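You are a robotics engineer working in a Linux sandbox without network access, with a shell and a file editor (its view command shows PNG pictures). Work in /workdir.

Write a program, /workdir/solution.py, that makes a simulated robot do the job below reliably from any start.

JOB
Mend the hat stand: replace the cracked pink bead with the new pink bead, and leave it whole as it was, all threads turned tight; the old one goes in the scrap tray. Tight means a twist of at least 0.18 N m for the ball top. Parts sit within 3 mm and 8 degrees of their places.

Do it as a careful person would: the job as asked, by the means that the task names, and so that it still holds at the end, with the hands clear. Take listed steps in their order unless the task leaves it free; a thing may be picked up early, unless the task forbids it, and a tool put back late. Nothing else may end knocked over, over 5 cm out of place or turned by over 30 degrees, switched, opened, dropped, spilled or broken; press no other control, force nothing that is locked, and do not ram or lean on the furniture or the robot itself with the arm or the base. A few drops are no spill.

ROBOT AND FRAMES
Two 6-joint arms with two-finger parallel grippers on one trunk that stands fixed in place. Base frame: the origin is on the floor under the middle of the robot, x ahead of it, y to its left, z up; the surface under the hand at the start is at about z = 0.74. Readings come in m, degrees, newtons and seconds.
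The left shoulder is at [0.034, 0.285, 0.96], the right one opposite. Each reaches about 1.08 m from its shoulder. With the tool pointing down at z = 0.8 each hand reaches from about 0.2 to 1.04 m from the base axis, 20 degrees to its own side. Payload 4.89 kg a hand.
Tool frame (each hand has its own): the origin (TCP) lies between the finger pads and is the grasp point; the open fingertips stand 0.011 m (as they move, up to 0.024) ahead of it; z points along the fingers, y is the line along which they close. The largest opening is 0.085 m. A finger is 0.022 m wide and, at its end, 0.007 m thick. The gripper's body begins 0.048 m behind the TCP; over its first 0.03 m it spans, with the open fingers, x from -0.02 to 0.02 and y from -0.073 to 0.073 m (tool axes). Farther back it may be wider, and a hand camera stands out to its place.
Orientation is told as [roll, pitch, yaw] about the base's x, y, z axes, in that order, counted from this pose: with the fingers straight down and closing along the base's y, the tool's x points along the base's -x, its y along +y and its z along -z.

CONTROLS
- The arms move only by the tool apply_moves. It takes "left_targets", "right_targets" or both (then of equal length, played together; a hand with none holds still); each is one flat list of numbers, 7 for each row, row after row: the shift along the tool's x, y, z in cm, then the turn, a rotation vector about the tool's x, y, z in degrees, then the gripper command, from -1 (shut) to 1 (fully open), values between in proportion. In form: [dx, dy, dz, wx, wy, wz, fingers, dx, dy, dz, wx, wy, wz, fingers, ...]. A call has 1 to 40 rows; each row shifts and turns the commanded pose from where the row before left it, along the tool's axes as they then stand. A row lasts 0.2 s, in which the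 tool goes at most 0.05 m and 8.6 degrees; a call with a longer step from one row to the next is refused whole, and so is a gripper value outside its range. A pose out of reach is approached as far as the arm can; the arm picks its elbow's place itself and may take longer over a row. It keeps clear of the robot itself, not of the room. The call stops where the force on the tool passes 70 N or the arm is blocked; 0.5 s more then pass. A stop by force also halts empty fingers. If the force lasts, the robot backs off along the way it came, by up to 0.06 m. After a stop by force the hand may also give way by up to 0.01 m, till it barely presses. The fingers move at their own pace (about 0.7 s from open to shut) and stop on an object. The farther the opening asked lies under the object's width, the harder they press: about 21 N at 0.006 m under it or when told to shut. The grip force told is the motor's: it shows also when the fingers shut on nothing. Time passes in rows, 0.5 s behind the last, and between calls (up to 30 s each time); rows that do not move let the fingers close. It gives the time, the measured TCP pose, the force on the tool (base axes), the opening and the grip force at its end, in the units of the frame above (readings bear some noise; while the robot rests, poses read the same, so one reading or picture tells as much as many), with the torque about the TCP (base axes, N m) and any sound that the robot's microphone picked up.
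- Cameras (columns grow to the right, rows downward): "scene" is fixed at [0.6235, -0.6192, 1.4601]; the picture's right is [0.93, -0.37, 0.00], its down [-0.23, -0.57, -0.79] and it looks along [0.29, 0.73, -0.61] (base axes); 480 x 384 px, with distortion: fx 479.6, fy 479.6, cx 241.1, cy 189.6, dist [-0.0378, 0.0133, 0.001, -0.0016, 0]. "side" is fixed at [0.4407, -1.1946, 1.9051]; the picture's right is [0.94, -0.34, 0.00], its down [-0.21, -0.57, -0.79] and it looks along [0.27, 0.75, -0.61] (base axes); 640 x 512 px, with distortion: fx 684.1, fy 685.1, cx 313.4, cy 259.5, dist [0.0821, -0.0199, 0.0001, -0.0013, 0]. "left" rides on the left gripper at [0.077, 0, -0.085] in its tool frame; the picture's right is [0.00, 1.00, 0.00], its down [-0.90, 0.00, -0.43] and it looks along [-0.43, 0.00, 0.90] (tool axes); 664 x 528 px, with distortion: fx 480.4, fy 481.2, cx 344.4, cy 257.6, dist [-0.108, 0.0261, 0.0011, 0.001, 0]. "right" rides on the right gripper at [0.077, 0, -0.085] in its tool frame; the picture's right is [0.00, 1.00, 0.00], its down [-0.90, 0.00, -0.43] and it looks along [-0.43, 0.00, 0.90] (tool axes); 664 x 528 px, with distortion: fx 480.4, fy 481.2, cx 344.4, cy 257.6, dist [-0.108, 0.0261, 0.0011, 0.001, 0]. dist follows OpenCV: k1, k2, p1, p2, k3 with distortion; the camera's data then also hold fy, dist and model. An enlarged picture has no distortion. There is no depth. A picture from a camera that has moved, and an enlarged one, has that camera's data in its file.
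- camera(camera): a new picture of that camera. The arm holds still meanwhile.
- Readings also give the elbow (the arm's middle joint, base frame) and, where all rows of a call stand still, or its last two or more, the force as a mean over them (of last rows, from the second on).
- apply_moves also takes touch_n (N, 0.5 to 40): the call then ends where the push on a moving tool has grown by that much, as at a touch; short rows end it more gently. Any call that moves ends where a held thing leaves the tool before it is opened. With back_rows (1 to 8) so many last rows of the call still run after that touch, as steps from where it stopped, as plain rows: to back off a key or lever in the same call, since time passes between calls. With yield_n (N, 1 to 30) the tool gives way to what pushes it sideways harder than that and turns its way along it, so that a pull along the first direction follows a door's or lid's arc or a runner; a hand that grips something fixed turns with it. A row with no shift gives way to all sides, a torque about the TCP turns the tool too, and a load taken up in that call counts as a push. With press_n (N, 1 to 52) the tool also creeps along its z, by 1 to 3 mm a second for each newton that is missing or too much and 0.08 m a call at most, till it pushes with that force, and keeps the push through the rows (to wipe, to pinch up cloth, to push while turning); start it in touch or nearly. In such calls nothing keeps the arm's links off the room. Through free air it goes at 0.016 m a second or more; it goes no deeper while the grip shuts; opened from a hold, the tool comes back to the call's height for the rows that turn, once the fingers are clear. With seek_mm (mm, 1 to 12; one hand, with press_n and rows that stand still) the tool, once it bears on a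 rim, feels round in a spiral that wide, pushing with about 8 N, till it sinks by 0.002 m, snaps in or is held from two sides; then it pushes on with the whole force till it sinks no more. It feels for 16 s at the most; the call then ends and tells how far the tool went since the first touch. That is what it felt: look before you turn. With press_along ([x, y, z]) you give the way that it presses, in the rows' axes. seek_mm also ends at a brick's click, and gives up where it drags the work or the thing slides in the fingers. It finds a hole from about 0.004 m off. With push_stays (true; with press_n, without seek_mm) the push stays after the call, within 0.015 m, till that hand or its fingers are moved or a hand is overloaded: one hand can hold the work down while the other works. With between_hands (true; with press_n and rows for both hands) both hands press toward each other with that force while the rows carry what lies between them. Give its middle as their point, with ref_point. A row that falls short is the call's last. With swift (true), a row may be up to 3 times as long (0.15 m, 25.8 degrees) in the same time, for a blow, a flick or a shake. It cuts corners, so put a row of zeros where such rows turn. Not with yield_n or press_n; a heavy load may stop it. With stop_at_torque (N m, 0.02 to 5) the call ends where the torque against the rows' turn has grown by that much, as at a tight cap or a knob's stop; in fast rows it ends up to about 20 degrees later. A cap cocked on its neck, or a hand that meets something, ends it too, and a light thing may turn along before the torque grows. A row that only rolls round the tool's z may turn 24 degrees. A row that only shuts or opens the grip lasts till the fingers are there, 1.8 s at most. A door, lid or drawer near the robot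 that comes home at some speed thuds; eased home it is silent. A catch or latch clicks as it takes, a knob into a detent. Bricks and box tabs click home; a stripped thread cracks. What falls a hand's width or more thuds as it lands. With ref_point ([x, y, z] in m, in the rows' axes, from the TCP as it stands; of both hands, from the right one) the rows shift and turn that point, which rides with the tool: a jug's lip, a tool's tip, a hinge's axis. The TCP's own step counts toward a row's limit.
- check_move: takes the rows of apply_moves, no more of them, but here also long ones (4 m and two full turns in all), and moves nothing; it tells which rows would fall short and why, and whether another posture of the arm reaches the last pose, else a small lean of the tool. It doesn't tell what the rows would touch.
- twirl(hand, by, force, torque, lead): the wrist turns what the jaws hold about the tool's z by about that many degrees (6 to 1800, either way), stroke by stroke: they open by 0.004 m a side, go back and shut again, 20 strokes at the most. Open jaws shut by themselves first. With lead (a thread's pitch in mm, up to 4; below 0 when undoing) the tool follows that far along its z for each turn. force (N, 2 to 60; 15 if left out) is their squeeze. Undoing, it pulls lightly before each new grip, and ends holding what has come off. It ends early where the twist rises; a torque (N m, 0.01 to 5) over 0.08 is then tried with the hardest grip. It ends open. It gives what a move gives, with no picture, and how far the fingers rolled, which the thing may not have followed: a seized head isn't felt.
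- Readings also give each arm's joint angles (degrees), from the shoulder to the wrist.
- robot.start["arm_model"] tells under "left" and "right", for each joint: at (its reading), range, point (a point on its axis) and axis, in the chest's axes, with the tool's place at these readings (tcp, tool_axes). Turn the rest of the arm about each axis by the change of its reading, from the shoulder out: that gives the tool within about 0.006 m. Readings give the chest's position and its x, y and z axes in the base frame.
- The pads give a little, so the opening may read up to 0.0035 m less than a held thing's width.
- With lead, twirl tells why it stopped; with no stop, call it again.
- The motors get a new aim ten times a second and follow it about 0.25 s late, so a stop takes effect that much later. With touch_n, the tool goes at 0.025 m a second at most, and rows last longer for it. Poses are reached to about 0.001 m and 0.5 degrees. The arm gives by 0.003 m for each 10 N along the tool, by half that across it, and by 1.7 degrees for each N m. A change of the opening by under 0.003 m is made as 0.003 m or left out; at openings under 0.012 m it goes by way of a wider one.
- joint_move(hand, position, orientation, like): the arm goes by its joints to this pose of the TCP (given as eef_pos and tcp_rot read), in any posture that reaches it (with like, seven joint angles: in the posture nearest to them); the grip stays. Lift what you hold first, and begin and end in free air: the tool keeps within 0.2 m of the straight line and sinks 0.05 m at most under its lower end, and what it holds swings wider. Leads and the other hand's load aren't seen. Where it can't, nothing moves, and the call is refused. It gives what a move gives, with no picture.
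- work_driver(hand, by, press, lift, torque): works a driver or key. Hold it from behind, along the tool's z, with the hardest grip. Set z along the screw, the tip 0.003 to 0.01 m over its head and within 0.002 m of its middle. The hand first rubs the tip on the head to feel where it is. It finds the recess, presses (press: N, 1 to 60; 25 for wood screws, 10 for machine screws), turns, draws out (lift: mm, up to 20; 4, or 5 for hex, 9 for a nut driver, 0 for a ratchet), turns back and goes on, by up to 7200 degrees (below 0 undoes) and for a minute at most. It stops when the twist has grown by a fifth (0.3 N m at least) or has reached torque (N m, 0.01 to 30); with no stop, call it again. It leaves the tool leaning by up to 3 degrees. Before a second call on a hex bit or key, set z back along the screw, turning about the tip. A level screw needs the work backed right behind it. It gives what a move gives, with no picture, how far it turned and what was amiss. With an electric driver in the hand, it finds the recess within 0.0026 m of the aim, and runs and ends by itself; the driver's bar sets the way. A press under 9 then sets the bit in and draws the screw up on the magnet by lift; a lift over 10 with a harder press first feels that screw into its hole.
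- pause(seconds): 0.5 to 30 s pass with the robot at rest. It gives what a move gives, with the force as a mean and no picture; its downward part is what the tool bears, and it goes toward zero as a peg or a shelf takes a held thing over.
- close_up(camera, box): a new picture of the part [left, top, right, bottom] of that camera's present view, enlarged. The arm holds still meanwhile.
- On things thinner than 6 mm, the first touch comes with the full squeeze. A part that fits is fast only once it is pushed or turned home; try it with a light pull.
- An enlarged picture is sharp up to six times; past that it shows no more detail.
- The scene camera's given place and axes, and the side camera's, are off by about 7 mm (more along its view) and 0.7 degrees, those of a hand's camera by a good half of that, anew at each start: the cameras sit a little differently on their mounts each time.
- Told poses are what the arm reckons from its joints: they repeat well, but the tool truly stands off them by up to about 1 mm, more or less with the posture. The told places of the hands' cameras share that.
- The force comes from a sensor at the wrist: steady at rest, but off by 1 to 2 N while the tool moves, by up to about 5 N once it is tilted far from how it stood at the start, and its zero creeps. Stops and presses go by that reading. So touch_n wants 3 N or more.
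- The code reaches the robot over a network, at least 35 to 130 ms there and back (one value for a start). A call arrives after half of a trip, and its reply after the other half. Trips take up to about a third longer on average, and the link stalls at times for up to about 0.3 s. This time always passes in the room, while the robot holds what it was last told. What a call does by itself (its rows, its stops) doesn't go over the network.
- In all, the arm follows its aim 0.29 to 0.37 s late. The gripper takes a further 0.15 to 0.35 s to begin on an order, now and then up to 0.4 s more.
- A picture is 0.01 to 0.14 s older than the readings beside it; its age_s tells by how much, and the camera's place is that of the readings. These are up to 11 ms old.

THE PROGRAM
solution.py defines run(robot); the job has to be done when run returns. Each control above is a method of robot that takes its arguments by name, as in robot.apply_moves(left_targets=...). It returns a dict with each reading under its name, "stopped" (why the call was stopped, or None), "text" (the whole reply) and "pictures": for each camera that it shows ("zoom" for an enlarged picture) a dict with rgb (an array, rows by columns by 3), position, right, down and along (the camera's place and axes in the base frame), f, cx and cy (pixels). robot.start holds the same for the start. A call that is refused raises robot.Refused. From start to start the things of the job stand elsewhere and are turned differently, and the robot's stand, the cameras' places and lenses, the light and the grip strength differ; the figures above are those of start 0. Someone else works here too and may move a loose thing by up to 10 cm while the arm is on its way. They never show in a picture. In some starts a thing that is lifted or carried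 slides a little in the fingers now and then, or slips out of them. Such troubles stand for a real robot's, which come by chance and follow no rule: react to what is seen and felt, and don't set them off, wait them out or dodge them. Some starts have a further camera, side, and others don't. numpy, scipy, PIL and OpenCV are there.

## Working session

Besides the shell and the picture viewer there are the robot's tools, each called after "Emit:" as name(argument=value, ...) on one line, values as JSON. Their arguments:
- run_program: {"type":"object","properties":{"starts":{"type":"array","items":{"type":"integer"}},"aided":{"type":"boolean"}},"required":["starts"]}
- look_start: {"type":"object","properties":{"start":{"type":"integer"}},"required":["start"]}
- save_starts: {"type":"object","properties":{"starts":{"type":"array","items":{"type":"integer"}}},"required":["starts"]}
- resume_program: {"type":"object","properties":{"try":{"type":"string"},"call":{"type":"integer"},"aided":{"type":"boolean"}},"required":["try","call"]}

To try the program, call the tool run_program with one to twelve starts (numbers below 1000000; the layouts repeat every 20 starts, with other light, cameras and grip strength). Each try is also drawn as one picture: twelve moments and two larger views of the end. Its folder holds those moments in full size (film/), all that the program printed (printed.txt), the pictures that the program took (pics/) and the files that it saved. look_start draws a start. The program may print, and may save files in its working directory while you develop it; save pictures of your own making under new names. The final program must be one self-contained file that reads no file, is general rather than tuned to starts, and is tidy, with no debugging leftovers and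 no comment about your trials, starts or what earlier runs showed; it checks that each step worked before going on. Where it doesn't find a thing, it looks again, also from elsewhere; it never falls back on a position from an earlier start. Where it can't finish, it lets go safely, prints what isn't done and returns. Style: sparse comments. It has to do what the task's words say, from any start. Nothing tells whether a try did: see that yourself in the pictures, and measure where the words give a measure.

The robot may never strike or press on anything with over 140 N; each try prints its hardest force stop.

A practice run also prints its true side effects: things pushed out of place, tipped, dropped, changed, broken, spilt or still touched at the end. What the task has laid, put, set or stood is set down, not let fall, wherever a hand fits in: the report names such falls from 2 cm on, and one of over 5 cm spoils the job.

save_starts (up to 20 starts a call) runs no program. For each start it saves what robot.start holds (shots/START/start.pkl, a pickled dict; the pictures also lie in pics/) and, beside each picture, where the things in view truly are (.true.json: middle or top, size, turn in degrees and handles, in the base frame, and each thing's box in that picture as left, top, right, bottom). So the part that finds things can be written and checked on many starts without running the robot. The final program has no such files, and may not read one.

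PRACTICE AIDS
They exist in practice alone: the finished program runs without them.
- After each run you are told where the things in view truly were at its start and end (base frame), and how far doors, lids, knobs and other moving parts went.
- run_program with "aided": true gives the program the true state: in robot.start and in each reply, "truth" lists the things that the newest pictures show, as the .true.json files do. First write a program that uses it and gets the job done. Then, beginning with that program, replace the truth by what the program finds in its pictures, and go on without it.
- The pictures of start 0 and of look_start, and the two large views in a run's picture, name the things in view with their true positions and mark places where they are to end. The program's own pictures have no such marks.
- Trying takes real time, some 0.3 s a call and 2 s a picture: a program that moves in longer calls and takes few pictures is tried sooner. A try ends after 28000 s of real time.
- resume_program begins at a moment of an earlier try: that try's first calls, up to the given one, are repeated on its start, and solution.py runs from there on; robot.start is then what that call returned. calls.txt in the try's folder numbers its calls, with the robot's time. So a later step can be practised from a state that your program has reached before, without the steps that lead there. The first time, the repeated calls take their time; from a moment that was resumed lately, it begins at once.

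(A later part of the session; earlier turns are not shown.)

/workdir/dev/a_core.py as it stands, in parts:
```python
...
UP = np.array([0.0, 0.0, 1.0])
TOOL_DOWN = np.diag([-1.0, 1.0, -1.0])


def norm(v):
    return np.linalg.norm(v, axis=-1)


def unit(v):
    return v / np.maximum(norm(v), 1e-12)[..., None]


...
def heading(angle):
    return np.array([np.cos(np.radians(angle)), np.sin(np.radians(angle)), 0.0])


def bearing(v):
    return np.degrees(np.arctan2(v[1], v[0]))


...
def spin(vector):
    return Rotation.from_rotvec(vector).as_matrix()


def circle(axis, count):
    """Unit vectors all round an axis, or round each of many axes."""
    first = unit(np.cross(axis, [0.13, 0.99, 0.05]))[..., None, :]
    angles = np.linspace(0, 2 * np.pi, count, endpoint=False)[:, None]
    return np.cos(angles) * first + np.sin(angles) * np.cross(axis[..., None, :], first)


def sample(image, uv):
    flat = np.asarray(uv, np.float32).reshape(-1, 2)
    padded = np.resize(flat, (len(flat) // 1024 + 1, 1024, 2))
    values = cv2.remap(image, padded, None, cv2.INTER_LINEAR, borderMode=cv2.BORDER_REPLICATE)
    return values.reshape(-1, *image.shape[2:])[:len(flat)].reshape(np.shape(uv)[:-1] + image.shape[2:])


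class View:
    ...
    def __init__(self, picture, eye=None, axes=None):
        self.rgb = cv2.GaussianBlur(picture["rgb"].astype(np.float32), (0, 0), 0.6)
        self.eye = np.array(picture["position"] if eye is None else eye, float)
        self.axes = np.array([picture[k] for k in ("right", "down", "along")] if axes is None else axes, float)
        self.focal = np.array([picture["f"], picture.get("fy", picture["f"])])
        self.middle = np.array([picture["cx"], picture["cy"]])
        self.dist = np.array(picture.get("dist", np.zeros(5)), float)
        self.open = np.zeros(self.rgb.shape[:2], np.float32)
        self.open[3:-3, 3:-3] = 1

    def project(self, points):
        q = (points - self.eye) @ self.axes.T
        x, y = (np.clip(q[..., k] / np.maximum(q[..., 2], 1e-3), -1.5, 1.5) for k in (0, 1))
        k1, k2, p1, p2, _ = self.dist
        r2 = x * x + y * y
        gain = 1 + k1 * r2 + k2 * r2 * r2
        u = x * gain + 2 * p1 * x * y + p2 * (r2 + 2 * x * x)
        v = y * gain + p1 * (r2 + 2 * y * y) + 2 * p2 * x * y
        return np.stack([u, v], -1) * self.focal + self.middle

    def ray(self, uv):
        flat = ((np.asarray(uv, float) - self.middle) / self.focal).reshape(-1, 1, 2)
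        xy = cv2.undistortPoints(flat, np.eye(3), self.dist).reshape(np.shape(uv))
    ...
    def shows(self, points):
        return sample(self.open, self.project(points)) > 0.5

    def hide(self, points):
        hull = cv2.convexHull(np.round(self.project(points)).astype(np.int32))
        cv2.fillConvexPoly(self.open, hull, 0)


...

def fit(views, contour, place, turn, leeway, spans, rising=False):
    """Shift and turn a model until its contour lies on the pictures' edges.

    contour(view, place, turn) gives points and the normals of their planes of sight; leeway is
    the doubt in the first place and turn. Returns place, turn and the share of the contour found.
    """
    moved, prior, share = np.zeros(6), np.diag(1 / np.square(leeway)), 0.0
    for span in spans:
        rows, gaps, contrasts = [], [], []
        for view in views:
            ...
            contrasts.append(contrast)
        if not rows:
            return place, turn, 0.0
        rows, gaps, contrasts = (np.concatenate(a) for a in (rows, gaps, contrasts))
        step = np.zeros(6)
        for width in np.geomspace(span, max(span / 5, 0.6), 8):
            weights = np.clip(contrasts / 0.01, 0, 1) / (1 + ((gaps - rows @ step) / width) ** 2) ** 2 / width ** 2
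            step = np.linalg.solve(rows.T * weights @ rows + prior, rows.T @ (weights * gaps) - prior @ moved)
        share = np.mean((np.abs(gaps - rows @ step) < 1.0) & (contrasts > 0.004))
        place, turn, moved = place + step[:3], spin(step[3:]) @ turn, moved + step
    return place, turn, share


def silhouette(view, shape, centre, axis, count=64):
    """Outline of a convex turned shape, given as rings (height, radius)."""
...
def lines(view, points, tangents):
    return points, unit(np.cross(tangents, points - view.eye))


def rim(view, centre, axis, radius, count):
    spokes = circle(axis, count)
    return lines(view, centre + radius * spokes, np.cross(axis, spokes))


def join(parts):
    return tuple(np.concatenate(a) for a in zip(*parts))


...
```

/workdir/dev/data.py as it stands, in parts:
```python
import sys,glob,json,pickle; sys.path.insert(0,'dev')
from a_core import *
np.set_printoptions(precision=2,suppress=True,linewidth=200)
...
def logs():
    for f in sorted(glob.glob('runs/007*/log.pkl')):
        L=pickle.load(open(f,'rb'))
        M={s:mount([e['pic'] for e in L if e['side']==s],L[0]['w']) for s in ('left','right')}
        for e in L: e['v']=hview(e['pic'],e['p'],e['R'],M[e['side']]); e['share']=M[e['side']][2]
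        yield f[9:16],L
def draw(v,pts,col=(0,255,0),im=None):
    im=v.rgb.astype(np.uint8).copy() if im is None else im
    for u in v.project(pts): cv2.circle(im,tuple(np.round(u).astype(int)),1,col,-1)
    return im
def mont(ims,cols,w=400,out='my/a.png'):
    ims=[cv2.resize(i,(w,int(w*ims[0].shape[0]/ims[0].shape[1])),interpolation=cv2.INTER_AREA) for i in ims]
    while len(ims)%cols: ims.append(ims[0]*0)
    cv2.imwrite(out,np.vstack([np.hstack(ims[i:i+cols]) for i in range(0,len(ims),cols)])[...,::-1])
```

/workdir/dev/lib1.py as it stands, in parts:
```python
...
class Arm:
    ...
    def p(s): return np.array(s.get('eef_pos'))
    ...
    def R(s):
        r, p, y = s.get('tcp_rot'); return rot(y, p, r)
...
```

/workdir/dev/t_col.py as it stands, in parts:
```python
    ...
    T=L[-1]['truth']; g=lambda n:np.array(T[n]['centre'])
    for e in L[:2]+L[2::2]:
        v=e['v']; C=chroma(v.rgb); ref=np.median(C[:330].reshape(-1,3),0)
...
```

View /workdir/my/a.png

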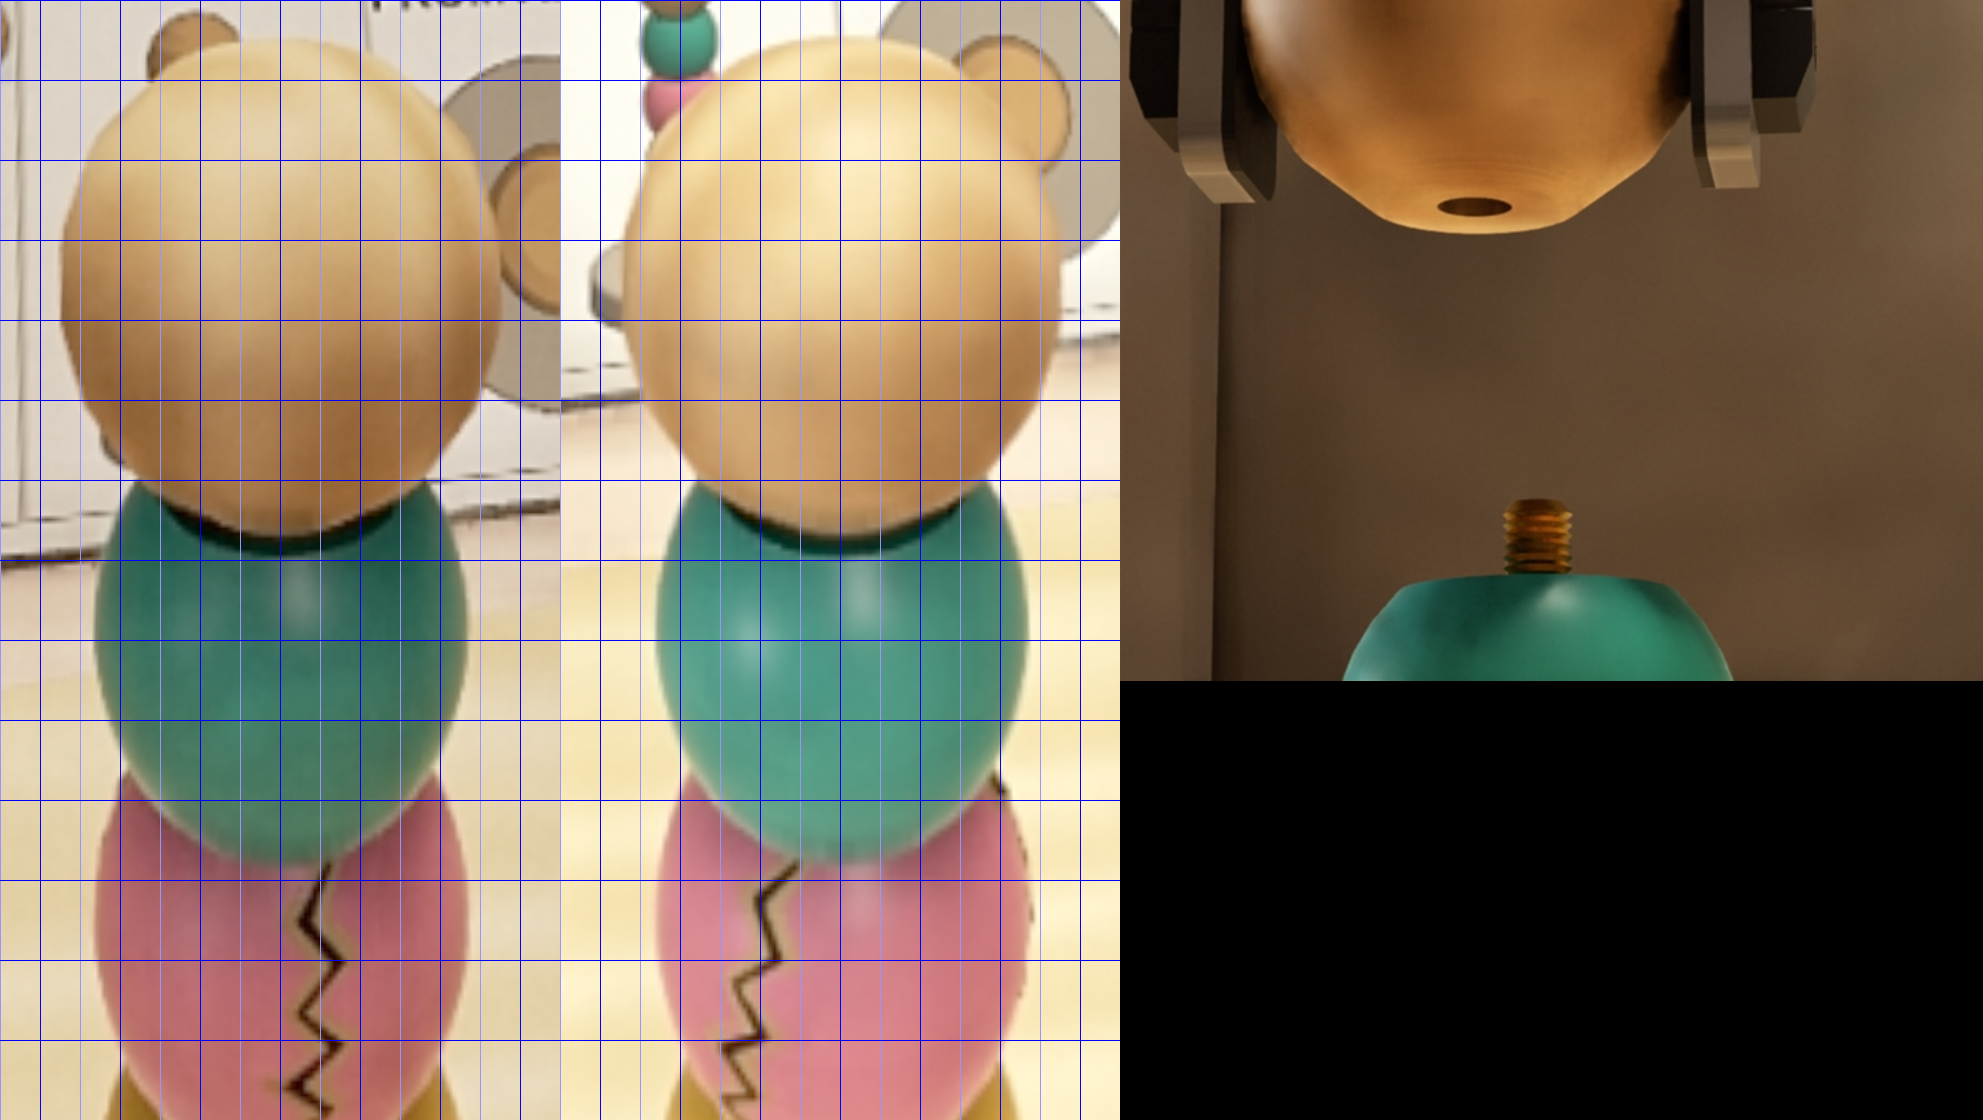

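```bash
cd /workdir && sed -i "s/^    for e in L\[:2\]+L\[2::2\]:/    if 'mending board' not in T: continue\n    for e in L[:2]+L[2::2]:/" dev/t_col.py && python dev/t_col.py
```

```text
(no output)
```

View /workdir/my/a.png

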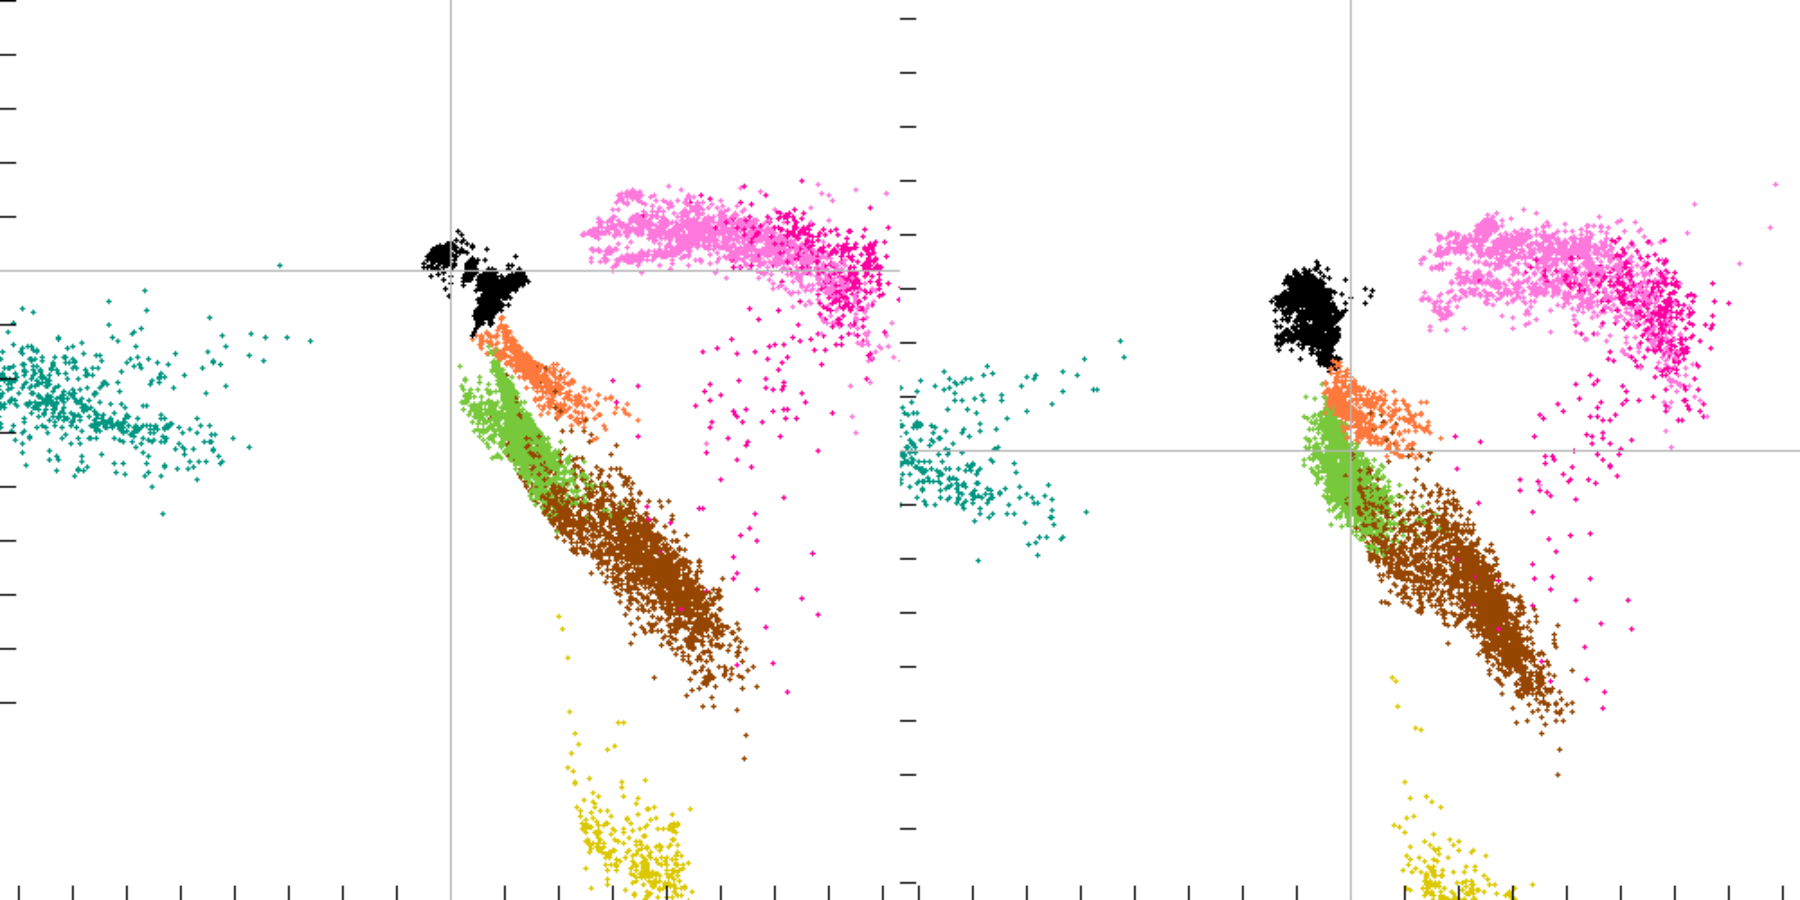

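```bash
cd /workdir && python - <<'EOF'
s=open('dev/a_core.py').read()
s=s.replace('''TOOL_DOWN = np.diag([-1.0, 1.0, -1.0])
''','''TOOL_DOWN = np.diag([-1.0, 1.0, -1.0])

# Turned shapes as rings of (height, radius) about their middle, in metres.
BEAD = np.array([(0.018 * h, np.sqrt(0.02305 ** 2 - (0.0169 * h) ** 2)) for h in np.linspace(-1, 1, 13)])
BALL = np.array([(h, np.sqrt(0.0275 ** 2 - h ** 2)) for h in 0.0275 * np.sin(np.linspace(-1.197, 1.197, 41))])
ROD = np.array([(-0.15, 0.004), (-0.001, 0.004), (0.0, 0.0032)])
FOOT_RADIUS, FOOT_HEIGHT, ROD_HEIGHT = 0.057, 0.018, 0.172
TRAY_HALF, TRAY_HEIGHT, TRAY_FLOOR = np.array([0.055, 0.045]), 0.025, 0.004
''')
s=s.replace('''        self.open[3:-3, 3:-3] = 1
''','''        self.open[3:-3, 3:-3] = 1
        self.tone = np.log(self.rgb + 10)
        self.red, self.blue = (self.tone[..., k] - self.tone[..., 1] for k in (0, 2))

    def colour(self, name):
        """How well each pixel fits a colour, from 0 to 1."""
        red, blue = self.red, self.blue
        excess = {"pink": np.minimum(red + blue - 0.14, red - 0.1), "teal": -red - 0.08,
                  "yellow": -blue - 1.5 * red - 0.25,
                  "wood": np.minimum(np.minimum(red - blue - 0.2, 0.2 - red - blue), 2.2 * red + blue + 0.3),
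                  "grey": np.minimum(np.minimum(blue + 0.24, 0.3 - np.abs(red)),
                                     0.5 * (np.median(self.tone[..., 1]) - 0.1 - self.tone[..., 1]))}[name]
        return np.clip(excess / 0.08, 0, 1) * self.open
''')
open('dev/a_core.py','w').write(s)
EOF
cat > dev/b_find.py <<'EOF'


class Part:
    """A bead or the ball top: its middle, and its axis as far as that is known."""

    def __init__(self, name, colour, shape):
        self.name, self.colour, self.shape = name, colour, shape
        self.half, self.radius = shape[:, 0].max(), shape[:, 1].max()
        self.place, self.axis = None, UP

    def contour(self, view, place, turn):
        axis = turn[:, 2]
        parts = [silhouette(view, self.shape, place, axis)]
        if self.shape is BEAD:
            for end in (axis, -axis):
                face, spokes = place + self.half * end, circle(end, 32)
                points, normals = rim(view, face, end, BEAD[0, 1], 32)
                facing = unit(view.eye - face) @ end
                seen = (facing > 0) | ((unit(view.eye - points) * (spokes + end)).sum(1) > 0.2)
                parts.append((points[seen], normals[seen]))
                if facing > 0.4:
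                    parts.append(rim(view, face, end, 0.0058, 16))
        return join(parts)


def frame(axis):
    first = circle(axis, 1)[0]
    return np.c_[first, np.cross(axis, first), axis]


def unhidden(view, contour, balls):
    """The part of a contour that none of these (middle, radius) stands in front of."""
    points, normals = contour
    sight, seen = unit(points - view.eye), np.ones(len(points), bool)
    for middle, radius in balls:
        seen &= (norm(np.cross(sight, middle - view.eye)) > radius + 0.001) | (
            sight @ (middle - view.eye) > norm(points - view.eye))
    return points[seen], normals[seen]


def grid(middle, reach, step=0.002):
    x, y = (np.arange(-r, r + step / 2, step) for r in np.broadcast_to(reach, 2))
    return middle + np.stack(np.meshgrid(x, y, [0.0], indexing="ij"), -1).reshape(-1, 3)


def likeness(view, part, places):
    """How much each place looks like the part's middle, by colour and by a round outline."""
    colour = view.colour(part.colour)
    scores = np.zeros(len(places))
    some = np.flatnonzero(sample(cv2.blur(colour, (9, 9)), view.project(places)) > 0.02 if part.shape is BALL
                          else view.shows(places))
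    spokes = circle(unit(places[some] - view.eye), 20) * part.radius
    inside = sample(colour, view.project(places[some, None] + 0.65 * spokes[:, ::2])).mean(1)
    some, spokes, inside = some[inside > 0.3], spokes[inside > 0.3], inside[inside > 0.3]
    if not len(some):
        return scores
    middle, edge = view.project(places[some, None]), view.project(places[some, None] + spokes)
    blur = 0.05 * np.median(norm(edge - middle))
    gx, gy = (cv2.Sobel(cv2.GaussianBlur(view.tone, (0, 0), 0.5 * blur), -1, *d) * blur for d in ((1, 0), (0, 1)))
    tensor = np.stack([(gx * gx - gy * gy).sum(2), 2 * (gx * gy).sum(2), (gx * gx + gy * gy).sum(2)], -1)
    along, across, total = np.moveaxis(sample(cv2.GaussianBlur(tensor, (0, 0), blur), edge), -1, 0)
    x, y = np.moveaxis(unit(edge - middle), -1, 0)
    roundness = ((x * x - y * y) * along + 2 * x * y * across) / (total + 0.05) * sample(view.open, edge)
    scores[some] = roundness.mean(1) * inside
    return scores


def peaks(places, scores, least, count=3):
    found = []
    while len(found) < count and scores.max() > least:
        found.append(places[scores.argmax()])
        scores = np.where(norm(places - found[-1]) > 0.015, scores, 0)
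    return found


def spans_for(view, place, doubt):
    first = max(4, round(doubt * view.focal[0] / norm(place - view.eye)))
    return first, max(3, first // 2), 3, 2


def fit_part(views, part, place, axis, leeway=(0.004, 0.004, 0.006), tilt=1e-4, cover=()):
    def contour(view, place, turn):
        return unhidden(view, part.contour(view, place, turn), cover)

    place, turn, share = fit(views, contour, place, frame(axis), [*leeway, tilt, tilt, tilt],
                             spans_for(views[0], place, 0.003))
    return place, turn[:, 2], share


def find_part(view, part, places, cover=()):
    """The part's middle and, for a bead, its axis, if it lies at one of these places."""
    for guess in peaks(places, likeness(view, part, places), 0.3):
        best = fit_part([view], part, guess, UP, cover=cover)
        if part.shape is BEAD and best[2] < 0.8:
            lying = [fit_part([view], part, guess, heading(a), tilt=0.3, cover=cover) for a in range(0, 180, 30)]
            best = max([best] + lying, key=lambda result: result[2])
        if best[2] > 0.5 and view.shows(best[0] + part.radius * circle(view.axes[2], 12)).mean() > 0.6:
            return best
    return None


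def find_hole(view, middle):
    """The direction of the ball's threaded hole, if this view shows it."""
    sight = unit(view.eye - middle)
    ways = np.concatenate([np.cos(a) * sight + np.sin(a) * circle(sight, int(1 + 200 * np.sin(a)))
                           for a in np.radians(np.arange(0, 69, 1.5))])
    mouths, spokes = middle + BALL[-1, 0] * ways[:, None], circle(ways, 10)
    light = view.tone.mean(2)
    inner, outer = (view.project(mouths + r * spokes) for r in (0.0028, 0.0056))
    depth = np.sort(sample(light, outer) - sample(light, inner), axis=1)[:, 1] * sample(view.open, outer).min(1)
    if depth.max() < 0.2:
        return None
    return unit(ways[(depth > 0.6 * depth.max()) & (ways @ ways[depth.argmax()] > 0.98)].sum(0))


def stand_contour(view, foot, stack):
    """Edges of the foot, the rod's tip and the (part, height) that are on the rod."""
    balls = [(foot + UP * height, part.radius) for part, height in stack]
    contours = [rim(view, foot + UP * (FOOT_HEIGHT - 0.0015), UP, FOOT_RADIUS, 32)]
    if stack[-1][0].shape is BEAD:
        contours.append(silhouette(view, ROD, foot + UP * ROD_HEIGHT, UP, 32))
    contours = [unhidden(view, contour, balls) for contour in contours]
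    for k, (part, height) in enumerate(stack):
        contours.append(unhidden(view, part.contour(view, foot + UP * height, np.eye(3)), balls[k + 1:]))
    return join(contours)


def find_stand(view, stack, places, rise):
    scores = sum(likeness(view, part, places + UP * height) for part, height in stack if part.colour)
    for guess in peaks(places, scores, 0.3):
        foot, _, share = fit([view], lambda view, place, turn: stand_contour(view, place, stack), guess, np.eye(3),
                             [0.004, 0.004, rise] + [1e-4] * 3, spans_for(view, guess + UP * stack[-1][1], 0.003))
        if share > 0.45 and view.shows(foot + UP * stack[-1][1]):
            return foot, share
    return None


def tray_rim(place, turn, count):
    """Points along the straight parts of the tray's rim, and the rim's direction there."""
    points, tangents = [], []
    for k, sign in itertools.product((0, 1), (1, -1)):
        run = np.linspace(-1, 1, count)[:, None] * (TRAY_HALF[1 - k] - 0.008) * turn[:, 1 - k]
        points.append(place + UP * TRAY_HEIGHT + sign * TRAY_HALF[k] * turn[:, k] + run)
        tangents.append(np.tile(turn[:, 1 - k], (count, 1)))
    return np.concatenate(points), np.concatenate(tangents)


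def find_tray(view, middle, reach):
    """The tray's bottom middle and its turn, if it shows whole."""
    step, size = 0.002, 2 * TRAY_HALF
    places = grid(middle + UP * TRAY_HEIGHT / 2, reach, step)
    rows = len(np.unique(places[:, 0]))
    grey = (sample(view.colour("grey"), view.project(places)) > 0.5).reshape(rows, -1).astype(np.uint8)
    grey = cv2.morphologyEx(grey, cv2.MORPH_OPEN, np.ones((2, 2), np.uint8))
    for outline in cv2.findContours(grey, cv2.RETR_EXTERNAL, cv2.CHAIN_APPROX_SIMPLE)[0]:
        corners = cv2.boxPoints(cv2.minAreaRect(outline))[:, ::-1] * step
        sides = sorted(np.diff(corners[:3], axis=0), key=norm, reverse=True)
        if np.any(norm(np.array(sides)) < size - 0.015) or np.any(norm(np.array(sides)) > size + 0.045):
            continue
        guess = np.r_[places[0, :2] + corners.mean(0), middle[2]]
        place, turn, share = max(
            (fit([view], lambda view, place, turn: lines(view, *tray_rim(place, turn, 12)), guess,
                 spin(UP * np.radians(bearing(side))), [0.01, 0.01, 0.002, 1e-4, 1e-4, 0.2],
                 spans_for(view, guess, 0.006)) for side in sides), key=lambda result: result[2])
        if share > 0.4:
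            return place, turn, share
    return None
EOF
cat > dev/build.sh <<'EOF'
#!/bin/bash
cd /workdir; cat dev/a_core.py dev/b_find.py $(ls dev/c_hand.py dev/d_job.py 2>/dev/null) > dev/sol.py
EOF
chmod +x dev/build.sh; dev/build.sh; sed -i 's/from a_core import \*/from sol import */' dev/data.py
cat >> dev/data.py <<'EOF'
def fingermask(v,p,R,w):
    tip=0.057*np.sqrt(1-(w/0.114-0.1045)**2)-0.0327
    for s in (1,-1):
        for box in (((-0.012,0.012),(w/2-0.001,w/2+0.008),(-0.03,tip+0.001)),((-0.01,0.01),(w/2,w/2+0.016),(-0.04,tip-0.012)),((-0.02,0.02),(w/2+0.003,0.08),(-0.06,tip-0.035))):
            v.hide(p+(np.array(list(itertools.product(*box)))*[1,s,1])@R.T)
W,Y,C,TE,B,NEW=[Part(*a) for a in (('white',None,BEAD),('yellow','yellow',BEAD),('cracked','pink',BEAD),('teal','teal',BEAD),('ball','wood',BALL),('new','pink',BEAD))]
STACK=list(zip((W,Y,C,TE,B),(0.036,0.072,0.108,0.144,0.1876)))
EOF
cat > dev/t_surv.py <<'EOF'
from data import *
import time
ims=[]
for name,L in logs():
    T=L[-1]['truth']; g=lambda n:np.array(T[n]['centre'])
    for e in L[:2]:
        v=e['v']; fingermask(v,e['p'],e['R'],e['w']); t0=time.time(); im=v.rgb.astype(np.uint8).copy(); im[v.open==0]//=2
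        mid=np.array([0.78,0,0.749]); r=find_stand(v,STACK,grid(mid,(0.28,0.55)),0.01); t1=time.time(); print(name,e['side'],end=' ')
        cover=[]
        if r: print('stand',(r[0]-[*g('ball top')[:2],0.749])*1000,round(r[1],2),end=' '); draw(v,stand_contour(v,r[0],STACK)[0],im=im); cover=[(r[0]+UP*h,p.radius) for p,h in STACK]
        P=grid(mid+UP*0.018,(0.28,0.55)); c=g('cracked pink bead'); P=P[norm(np.cross(unit(P-v.eye),c-v.eye))>0.03]
        r=find_part(v,NEW,P,cover); t2=time.time()
        if r: print('new',(r[0]-g('pink bead'))*1000,r[1],round(r[2],2),end=' '); draw(v,NEW.contour(v,r[0],frame(r[1]))[0],im=im)
        r=find_tray(v,mid,(0.28,0.55)); t3=time.time()
        if r: print('tray',(r[0]-g('scrap tray')+UP*0.012)*1000,round((bearing(r[1][:,0])-T['scrap tray']['yaw']+90)%180-90),round(r[2],2),end=' '); draw(v,tray_rim(r[0],r[1],12)[0],im=im)
        print(np.diff([t0,t1,t2,t3])); ims.append(im)
mont(ims,6,330)
EOF
python dev/t_surv.py
```

```text
start21 left stand [ 1.15 -0.46 -0.01] 0.91 new [-1.14  1.31  3.46] [0. 0. 1.] 0.86 tray [ 1.67 -1.14 -2.28] 0 0.81 [0.94 0.17 0.03]
start21 right new [-3.72 -1.57  2.77] [ 0. -0.  1.] 0.87 tray [-5.22 -2.52  1.05] 0 0.83 [0.72 0.17 0.02]
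start23 left new [-4.09 -1.52  2.84] [ 0. -0.  1.] 0.88 tray [-0.79 -1.44 -2.84] 0 0.94 [0.76 0.17 0.02]
start23 right stand [ 1.46 -0.54 -2.48] 0.9 tray [ 1.32  0.33 -5.62] 0 0.98 [0.74 0.12 0.02]
start25 left stand [-0.42  1.24 -0.73] 0.92 new [-3.39  0.41  2.57] [-0. -0.  1.] 0.87 tray [-0.86  1.64 -1.84] 0 0.94 [0.79 0.19 0.02]
start25 right tray [-2.56 -6.2   2.96] 0 0.9 [0.76 0.15 0.02]
start27 left new [-1.91 -0.5   3.04] [-0. -0.  1.] 0.87 [0.83 0.16 0.01]
start27 right stand [ 3.35 -0.56 -0.7 ] 0.91 tray [ 4.33 -1.95 -3.76] 0 0.83 [0.74 0.15 0.02]
start29 left new [-1.31  4.11  3.8 ] [0. 0. 1.] 0.84 [0.7  0.21 0.01]
start29 right stand [-0.02  0.67 -0.74] 0.87 new [-2.23 -1.19  3.21] [0. 0. 1.] 0.83 tray [ 3.1  -0.25 -6.11] 0 0.9 [0.73 0.17 0.02]
start30 left stand [-1.04 -1.03 -0.63] 0.92 new [-2.17 -1.32  0.75] [-0. -0.  1.] 0.84 [0.71 0.17 0.01]
start30 right stand [ 2.54 -1.64 -0.41] 0.93 new [-2.52 -9.07  0.83] [-0.85  0.46  0.25] 0.68 tray [ 0.78 -1.67 -1.48] -1 0.88 [0.68 0.19 0.02]
start32 left stand [-1.01 -1.3  -0.72] 0.92 new [-2.56 -1.44  3.12] [0. 0. 1.] 0.82 [0.7  0.16 0.01]
start32 right stand [ 3.13  0.99 -1.03] 0.9 tray [9.49 1.69 2.04] -89 0.67 [0.78 0.15 0.02]
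start34 left stand [ 3.22 -0.61 -0.62] 0.92 new [-1.82 -1.41  5.41] [-0. -0.  1.] 0.89 Traceback (most recent call last):
  File "/workdir/dev/t_surv.py", line 15, in <module>
    if r: print('tray',(r[0]-g('scrap tray')+UP*0.012)*1000,round((bearing(r[1][:,0])-T['scrap tray']['yaw']+90)%180-90),round(r[2],2),end=' '); draw(v,tray_rim(r[0],r[1],12)[0],im=im)
                             ~^^^^^^^^^^^^^^
  File "/workdir/dev/t_surv.py", line 5, in <lambda>
    T=L[-1]['truth']; g=lambda n:np.array(T[n]['centre'])
                                          ~^^^
KeyError: 'scrap tray'
```

View /workdir/my/a.png

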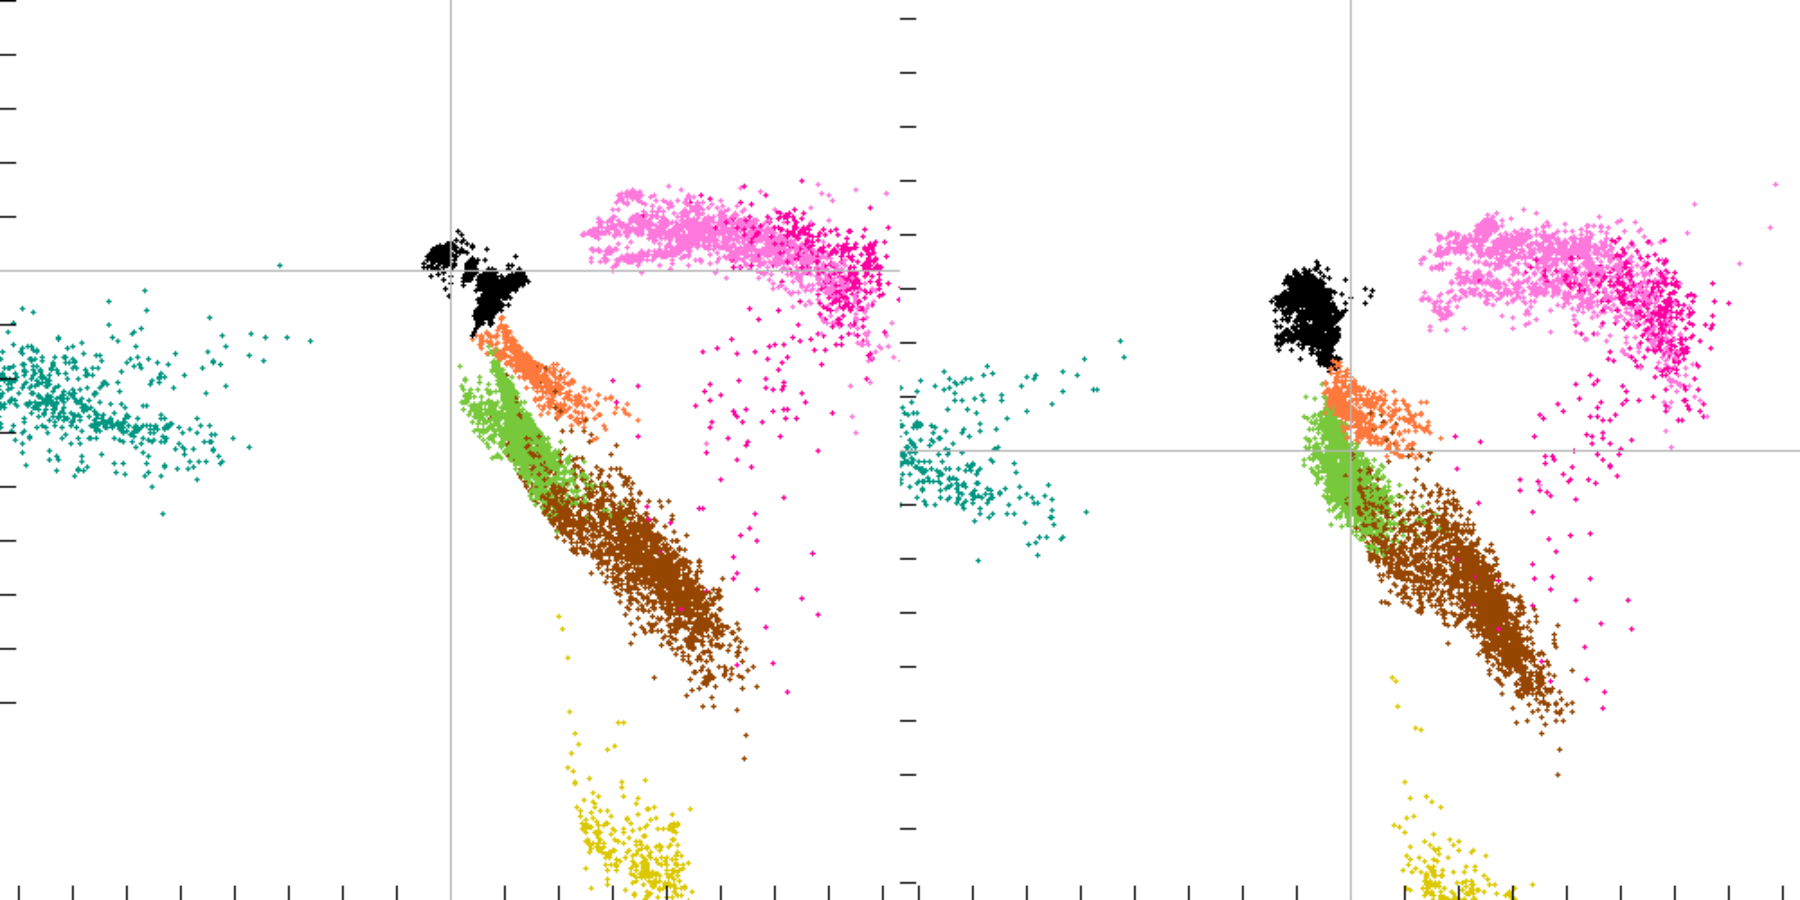

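```bash
cd /workdir && sed -i "s/g('scrap tray')+UP\*0.012/np.array(T['scrap']['top'])+UP*0.004/; s/T\['scrap tray'\]\['yaw'\]/T['scrap']['yaw']/; s/T=L\[-1\]\['truth'\];/T=dict(pickle.load(open('my\/lay.pkl','rb'))[int(name[5:])%20],**L[-1]['truth']);/" dev/t_surv.py && python dev/t_surv.py | tail -10
```

```text
start34 left stand [ 3.22 -0.61 -0.62] 0.92 new [-1.82 -1.41  5.41] [-0. -0.  1.] 0.89 tray [ 0.36  0.17 -1.07] 0 0.92 [0.8  0.17 0.02]
start34 right tray [-2.6  -3.08  0.31] 0 0.69 [0.8  0.15 0.02]
start35 left stand [ 1.49 -0.29 -0.08] 0.93 new [-0.56  0.14  3.09] [-0.  0.  1.] 0.87 [0.75 0.21 0.02]
start35 right new [-0.47 -2.95  1.27] [0. 0. 1.] 0.81 tray [ 1.05 -1.08 -3.18] 0 0.85 [0.76 0.15 0.02]
start36 left stand [ 0.77  1.   -2.2 ] 0.89 new [-5.7   0.12  2.03] [-0. -0.  1.] 0.73 tray [-1.39  1.15 -2.67] 1 0.83 [0.68 0.2  0.02]
start36 right tray [ 2.43 -1.68 -3.4 ] 0 0.81 [0.69 0.14 0.02]
start38 left stand [-2.27  0.74 -0.63] 0.86 new [-3.49 -0.78  2.57] [ 0. -0.  1.] 0.87 tray [-2.08  0.69 -1.83] 0 0.88 [0.65 0.15 0.02]
start38 right tray [-0.09 -4.08 -0.15] 0 0.88 [0.68 0.15 0.02]
start39 left stand [ 0.15  0.59 -0.35] 0.9 new [-1.31  0.3   2.97] [0. 0. 1.] 0.82 tray [-1.51 13.79  0.01] 1 0.78 [0.74 0.17 0.02]
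start39 right tray [-3.59 -1.02 -0.09] 0 0.85 [0.72 0.11 0.02]
```

View /workdir/my/a.png

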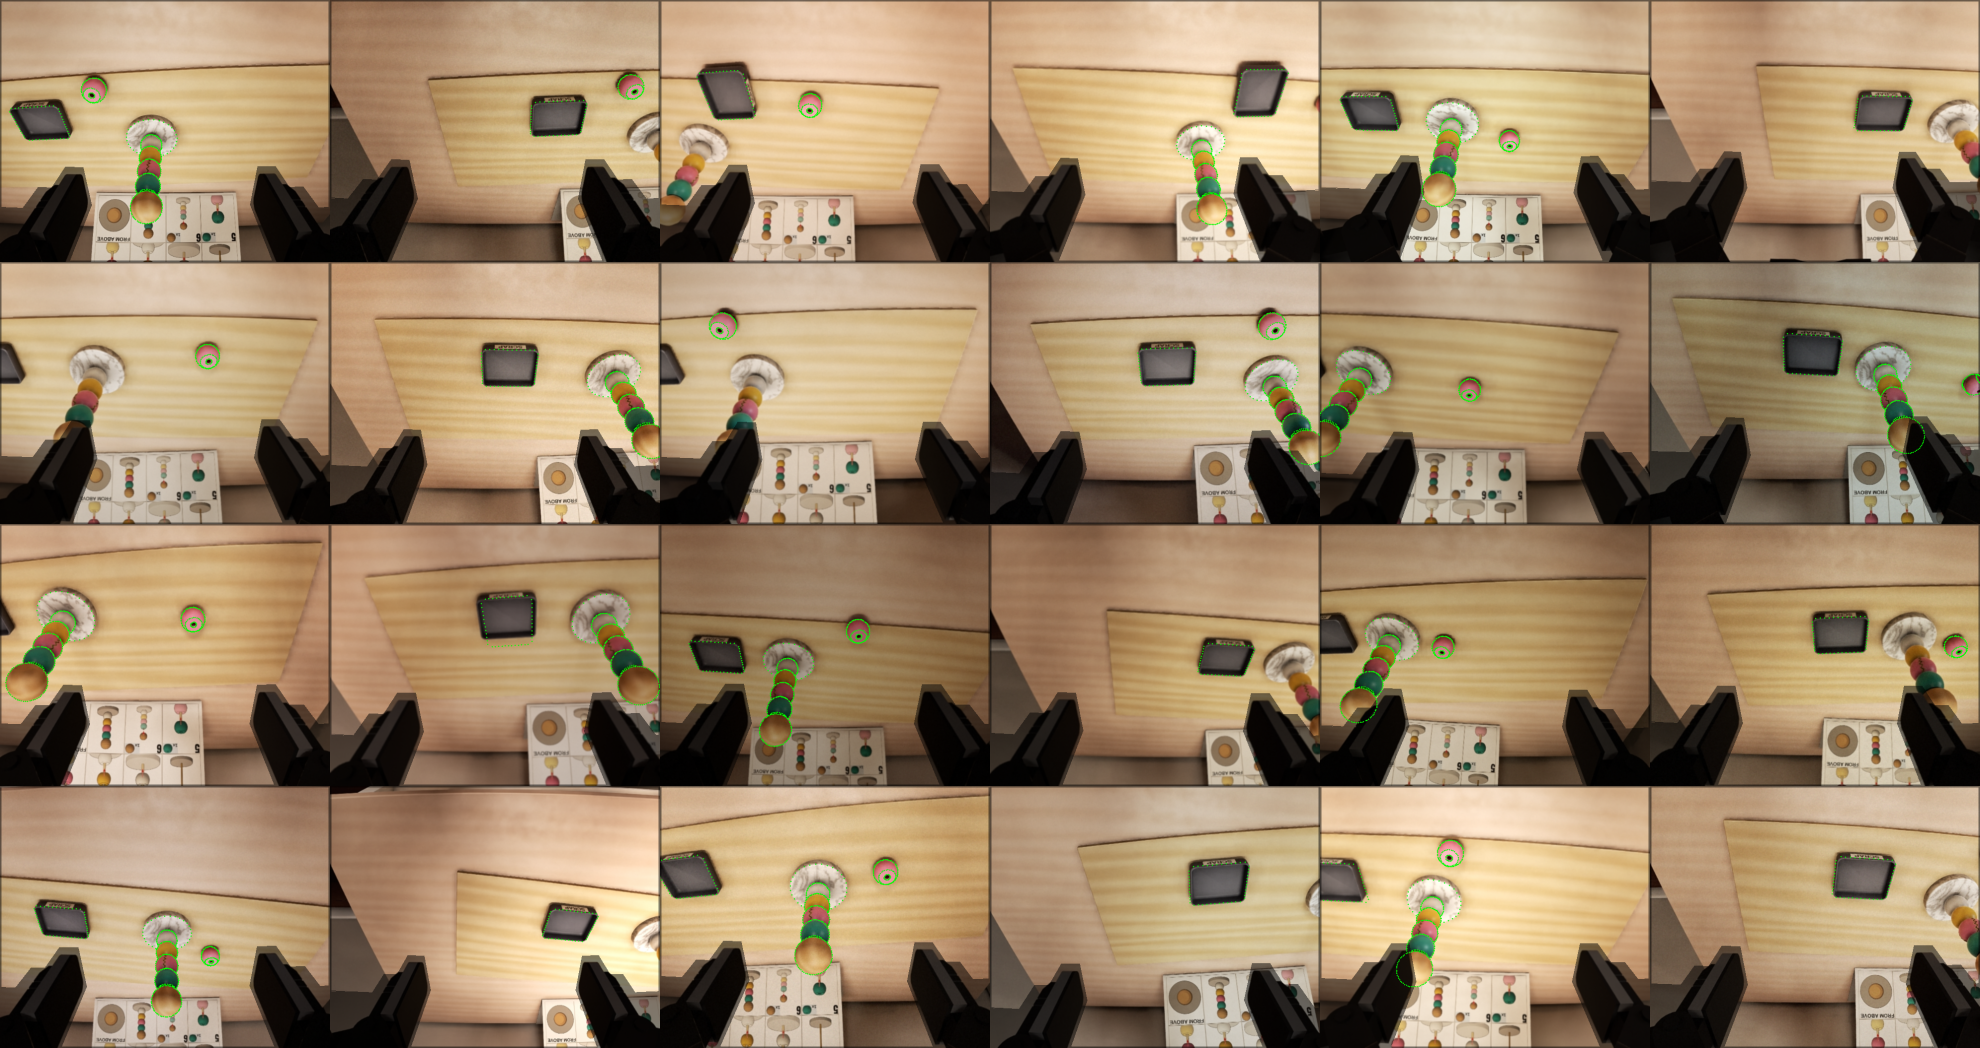

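```bash
cd /workdir && python - <<'EOF'
s=open('dev/b_find.py').read()
a=s.index('def tray_rim'); 
s=s[:a]+'''def tray_sides(place, turn, count):
    """For each side of the tray: points along its foot, the way it runs and the way it faces."""
    for k, sign in itertools.product((0, 1), (1, -1)):
        run = np.linspace(-1, 1, count)[:, None] * (TRAY_HALF[1 - k] - 0.008) * turn[:, 1 - k]
        yield place + sign * TRAY_HALF[k] * turn[:, k] + run, turn[:, 1 - k], sign * turn[:, k]


def tray_contour(view, place, turn):
    parts = []
    for points, run, facing in tray_sides(place, turn, 12):
        if (view.eye - points[0]) @ facing < 0:
            points = points + UP * TRAY_HEIGHT
        normals = lines(view, points, run)[1]
        parts.append((points, normals * np.sign(normals @ facing)[:, None]))
    return join(parts)


def find_tray(view, middle, reach):
    """The middle of the tray's underside and its turn, if it shows whole."""
    step, size = 0.002, 2 * TRAY_HALF
    places = grid(middle + UP * TRAY_HEIGHT / 2, reach, step)
    rows = len(np.unique(places[:, 0]))
    grey = (sample(view.colour("grey"), view.project(places)) > 0.5).reshape(rows, -1).astype(np.uint8)
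    grey = cv2.morphologyEx(grey, cv2.MORPH_OPEN, np.ones((2, 2), np.uint8))
    for outline in cv2.findContours(grey, cv2.RETR_EXTERNAL, cv2.CHAIN_APPROX_SIMPLE)[0]:
        corners = cv2.boxPoints(cv2.minAreaRect(outline))[:, ::-1] * step
        sides = np.array(sorted(np.diff(corners[:3], axis=0), key=norm, reverse=True))
        if np.any(norm(sides) < size - 0.015) or np.any(norm(sides) > size + 0.045):
            continue
        guess = np.r_[places[0, :2] + corners.mean(0), middle[2]]
        place, turn, share = max((fit([view], tray_contour, guess, spin(UP * np.radians(bearing(side))),
                                      [0.01, 0.01, 0.001, 1e-4, 1e-4, 0.2], spans_for(view, guess, 0.008), True, 1.5)
                                  for side in sides), key=lambda result: result[2])
        if share > 0.55 and view.shows(tray_contour(view, place, turn)[0]).mean() > 0.85:
            return place, turn, share
    return None
'''
open('dev/b_find.py','w').write(s)
s=open('dev/a_core.py').read()
s=s.replace('spans, rising=False):\n    """Shift','spans, rising=False, near=1.0):\n    """Shift').replace('rows @ step) < 1.0)','rows @ step) < near)')
open('dev/a_core.py','w').write(s)
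EOF
dev/build.sh; sed -i 's/tray_rim(r\[0\],r\[1\],12)/tray_contour(v,r[0],r[1])/' dev/t_surv.py; python dev/t_surv.py | sed 's/stand.*tray/tray/; s/new.*tray/tray/' | grep tray | cut -c1-60
cat > dev/t_board.py <<'EOF'
from data import *
ims=[]
for name,L in logs():
    T=L[-1]['truth']; foot=np.r_[T['ball top']['centre'][:2],0.749]
    P=grid(np.array([0.8,0,0.749]),(0.3,0.55),0.005); sh=(121,221)
    for e in L[:2]:
        v=e['v']; fingermask(v,e['p'],e['R'],e['w']); uv=v.project(P)
        hue=sample(cv2.GaussianBlur(v.red+0.6*v.blue,(0,0),2),uv); ok=v.shows(P)
        d=norm(P-foot); ref=np.median(hue[ok&(d>0.07)&(d<0.2)])
        im=np.clip(128+(hue-ref)*1000,0,255)*ok
        ims.append(cv2.applyColorMap(im.reshape(sh).astype(np.uint8),cv2.COLORMAP_JET)[...,::-1])
mont(ims,6,330)
EOF
python dev/t_board.py
```

```text
start21 left tray [ 0.29 -2.44 -0.44] 0 0.75 [0.9  0.17 0.02
start21 right tray [-1.84  0.49 -2.1 ] 0 0.98 [0.74 0.18 0.0
start23 left tray [3.45 0.74 0.47] 0 0.75 [0.85 0.18 0.02]
start23 right tray [ 5.2  10.67  0.49] -90 0.67 [0.71 0.11 0
start25 left tray [-1.72 -0.54 -0.48] 0 0.73 [0.77 0.18 0.03
start25 right tray [ 1.48 -1.1  -0.96] 0 0.73 [0.77 0.16 0.0
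start27 right tray [ 1.44 -1.53 -0.47] 0 1.0 [0.88 0.18 0.06
start29 right tray [-0.5  -1.84 -1.11] 0 0.75 [1.01 0.22 0.0
start30 right tray [ 0.96 -1.69 -1.32] -1 0.98 [0.74 0.26 0.
start32 right tray [ 1.44  0.65 -0.75] 0 0.83 [0.73 0.17 0.0
start34 left tray [ 0.94 -2.25 -0.94] 0 0.75 [0.77 0.17 0.02
start34 right tray [ 0.03  1.16 -1.04] 0 0.71 [0.77 0.15 0.0
start35 right tray [-0.13 -1.02 -1.09] -1 0.98 [0.73 0.16 0.
start36 left tray [-2.3  -0.45 -1.02] 0 0.75 [0.71 0.23 0.02
start36 right tray [ 0.45 -0.16 -0.69] 0 0.73 [0.72 0.15 0.0
start38 left tray [-2.18 -1.17 -0.86] 0 0.83 [0.68 0.16 0.02
start38 right tray [ 1.06 -2.48 -1.35] 0 0.98 [0.7  0.17 0.0
start39 right tray [-1.97  1.1  -1.37] 1 0.94 [0.72 0.12 0.0
```

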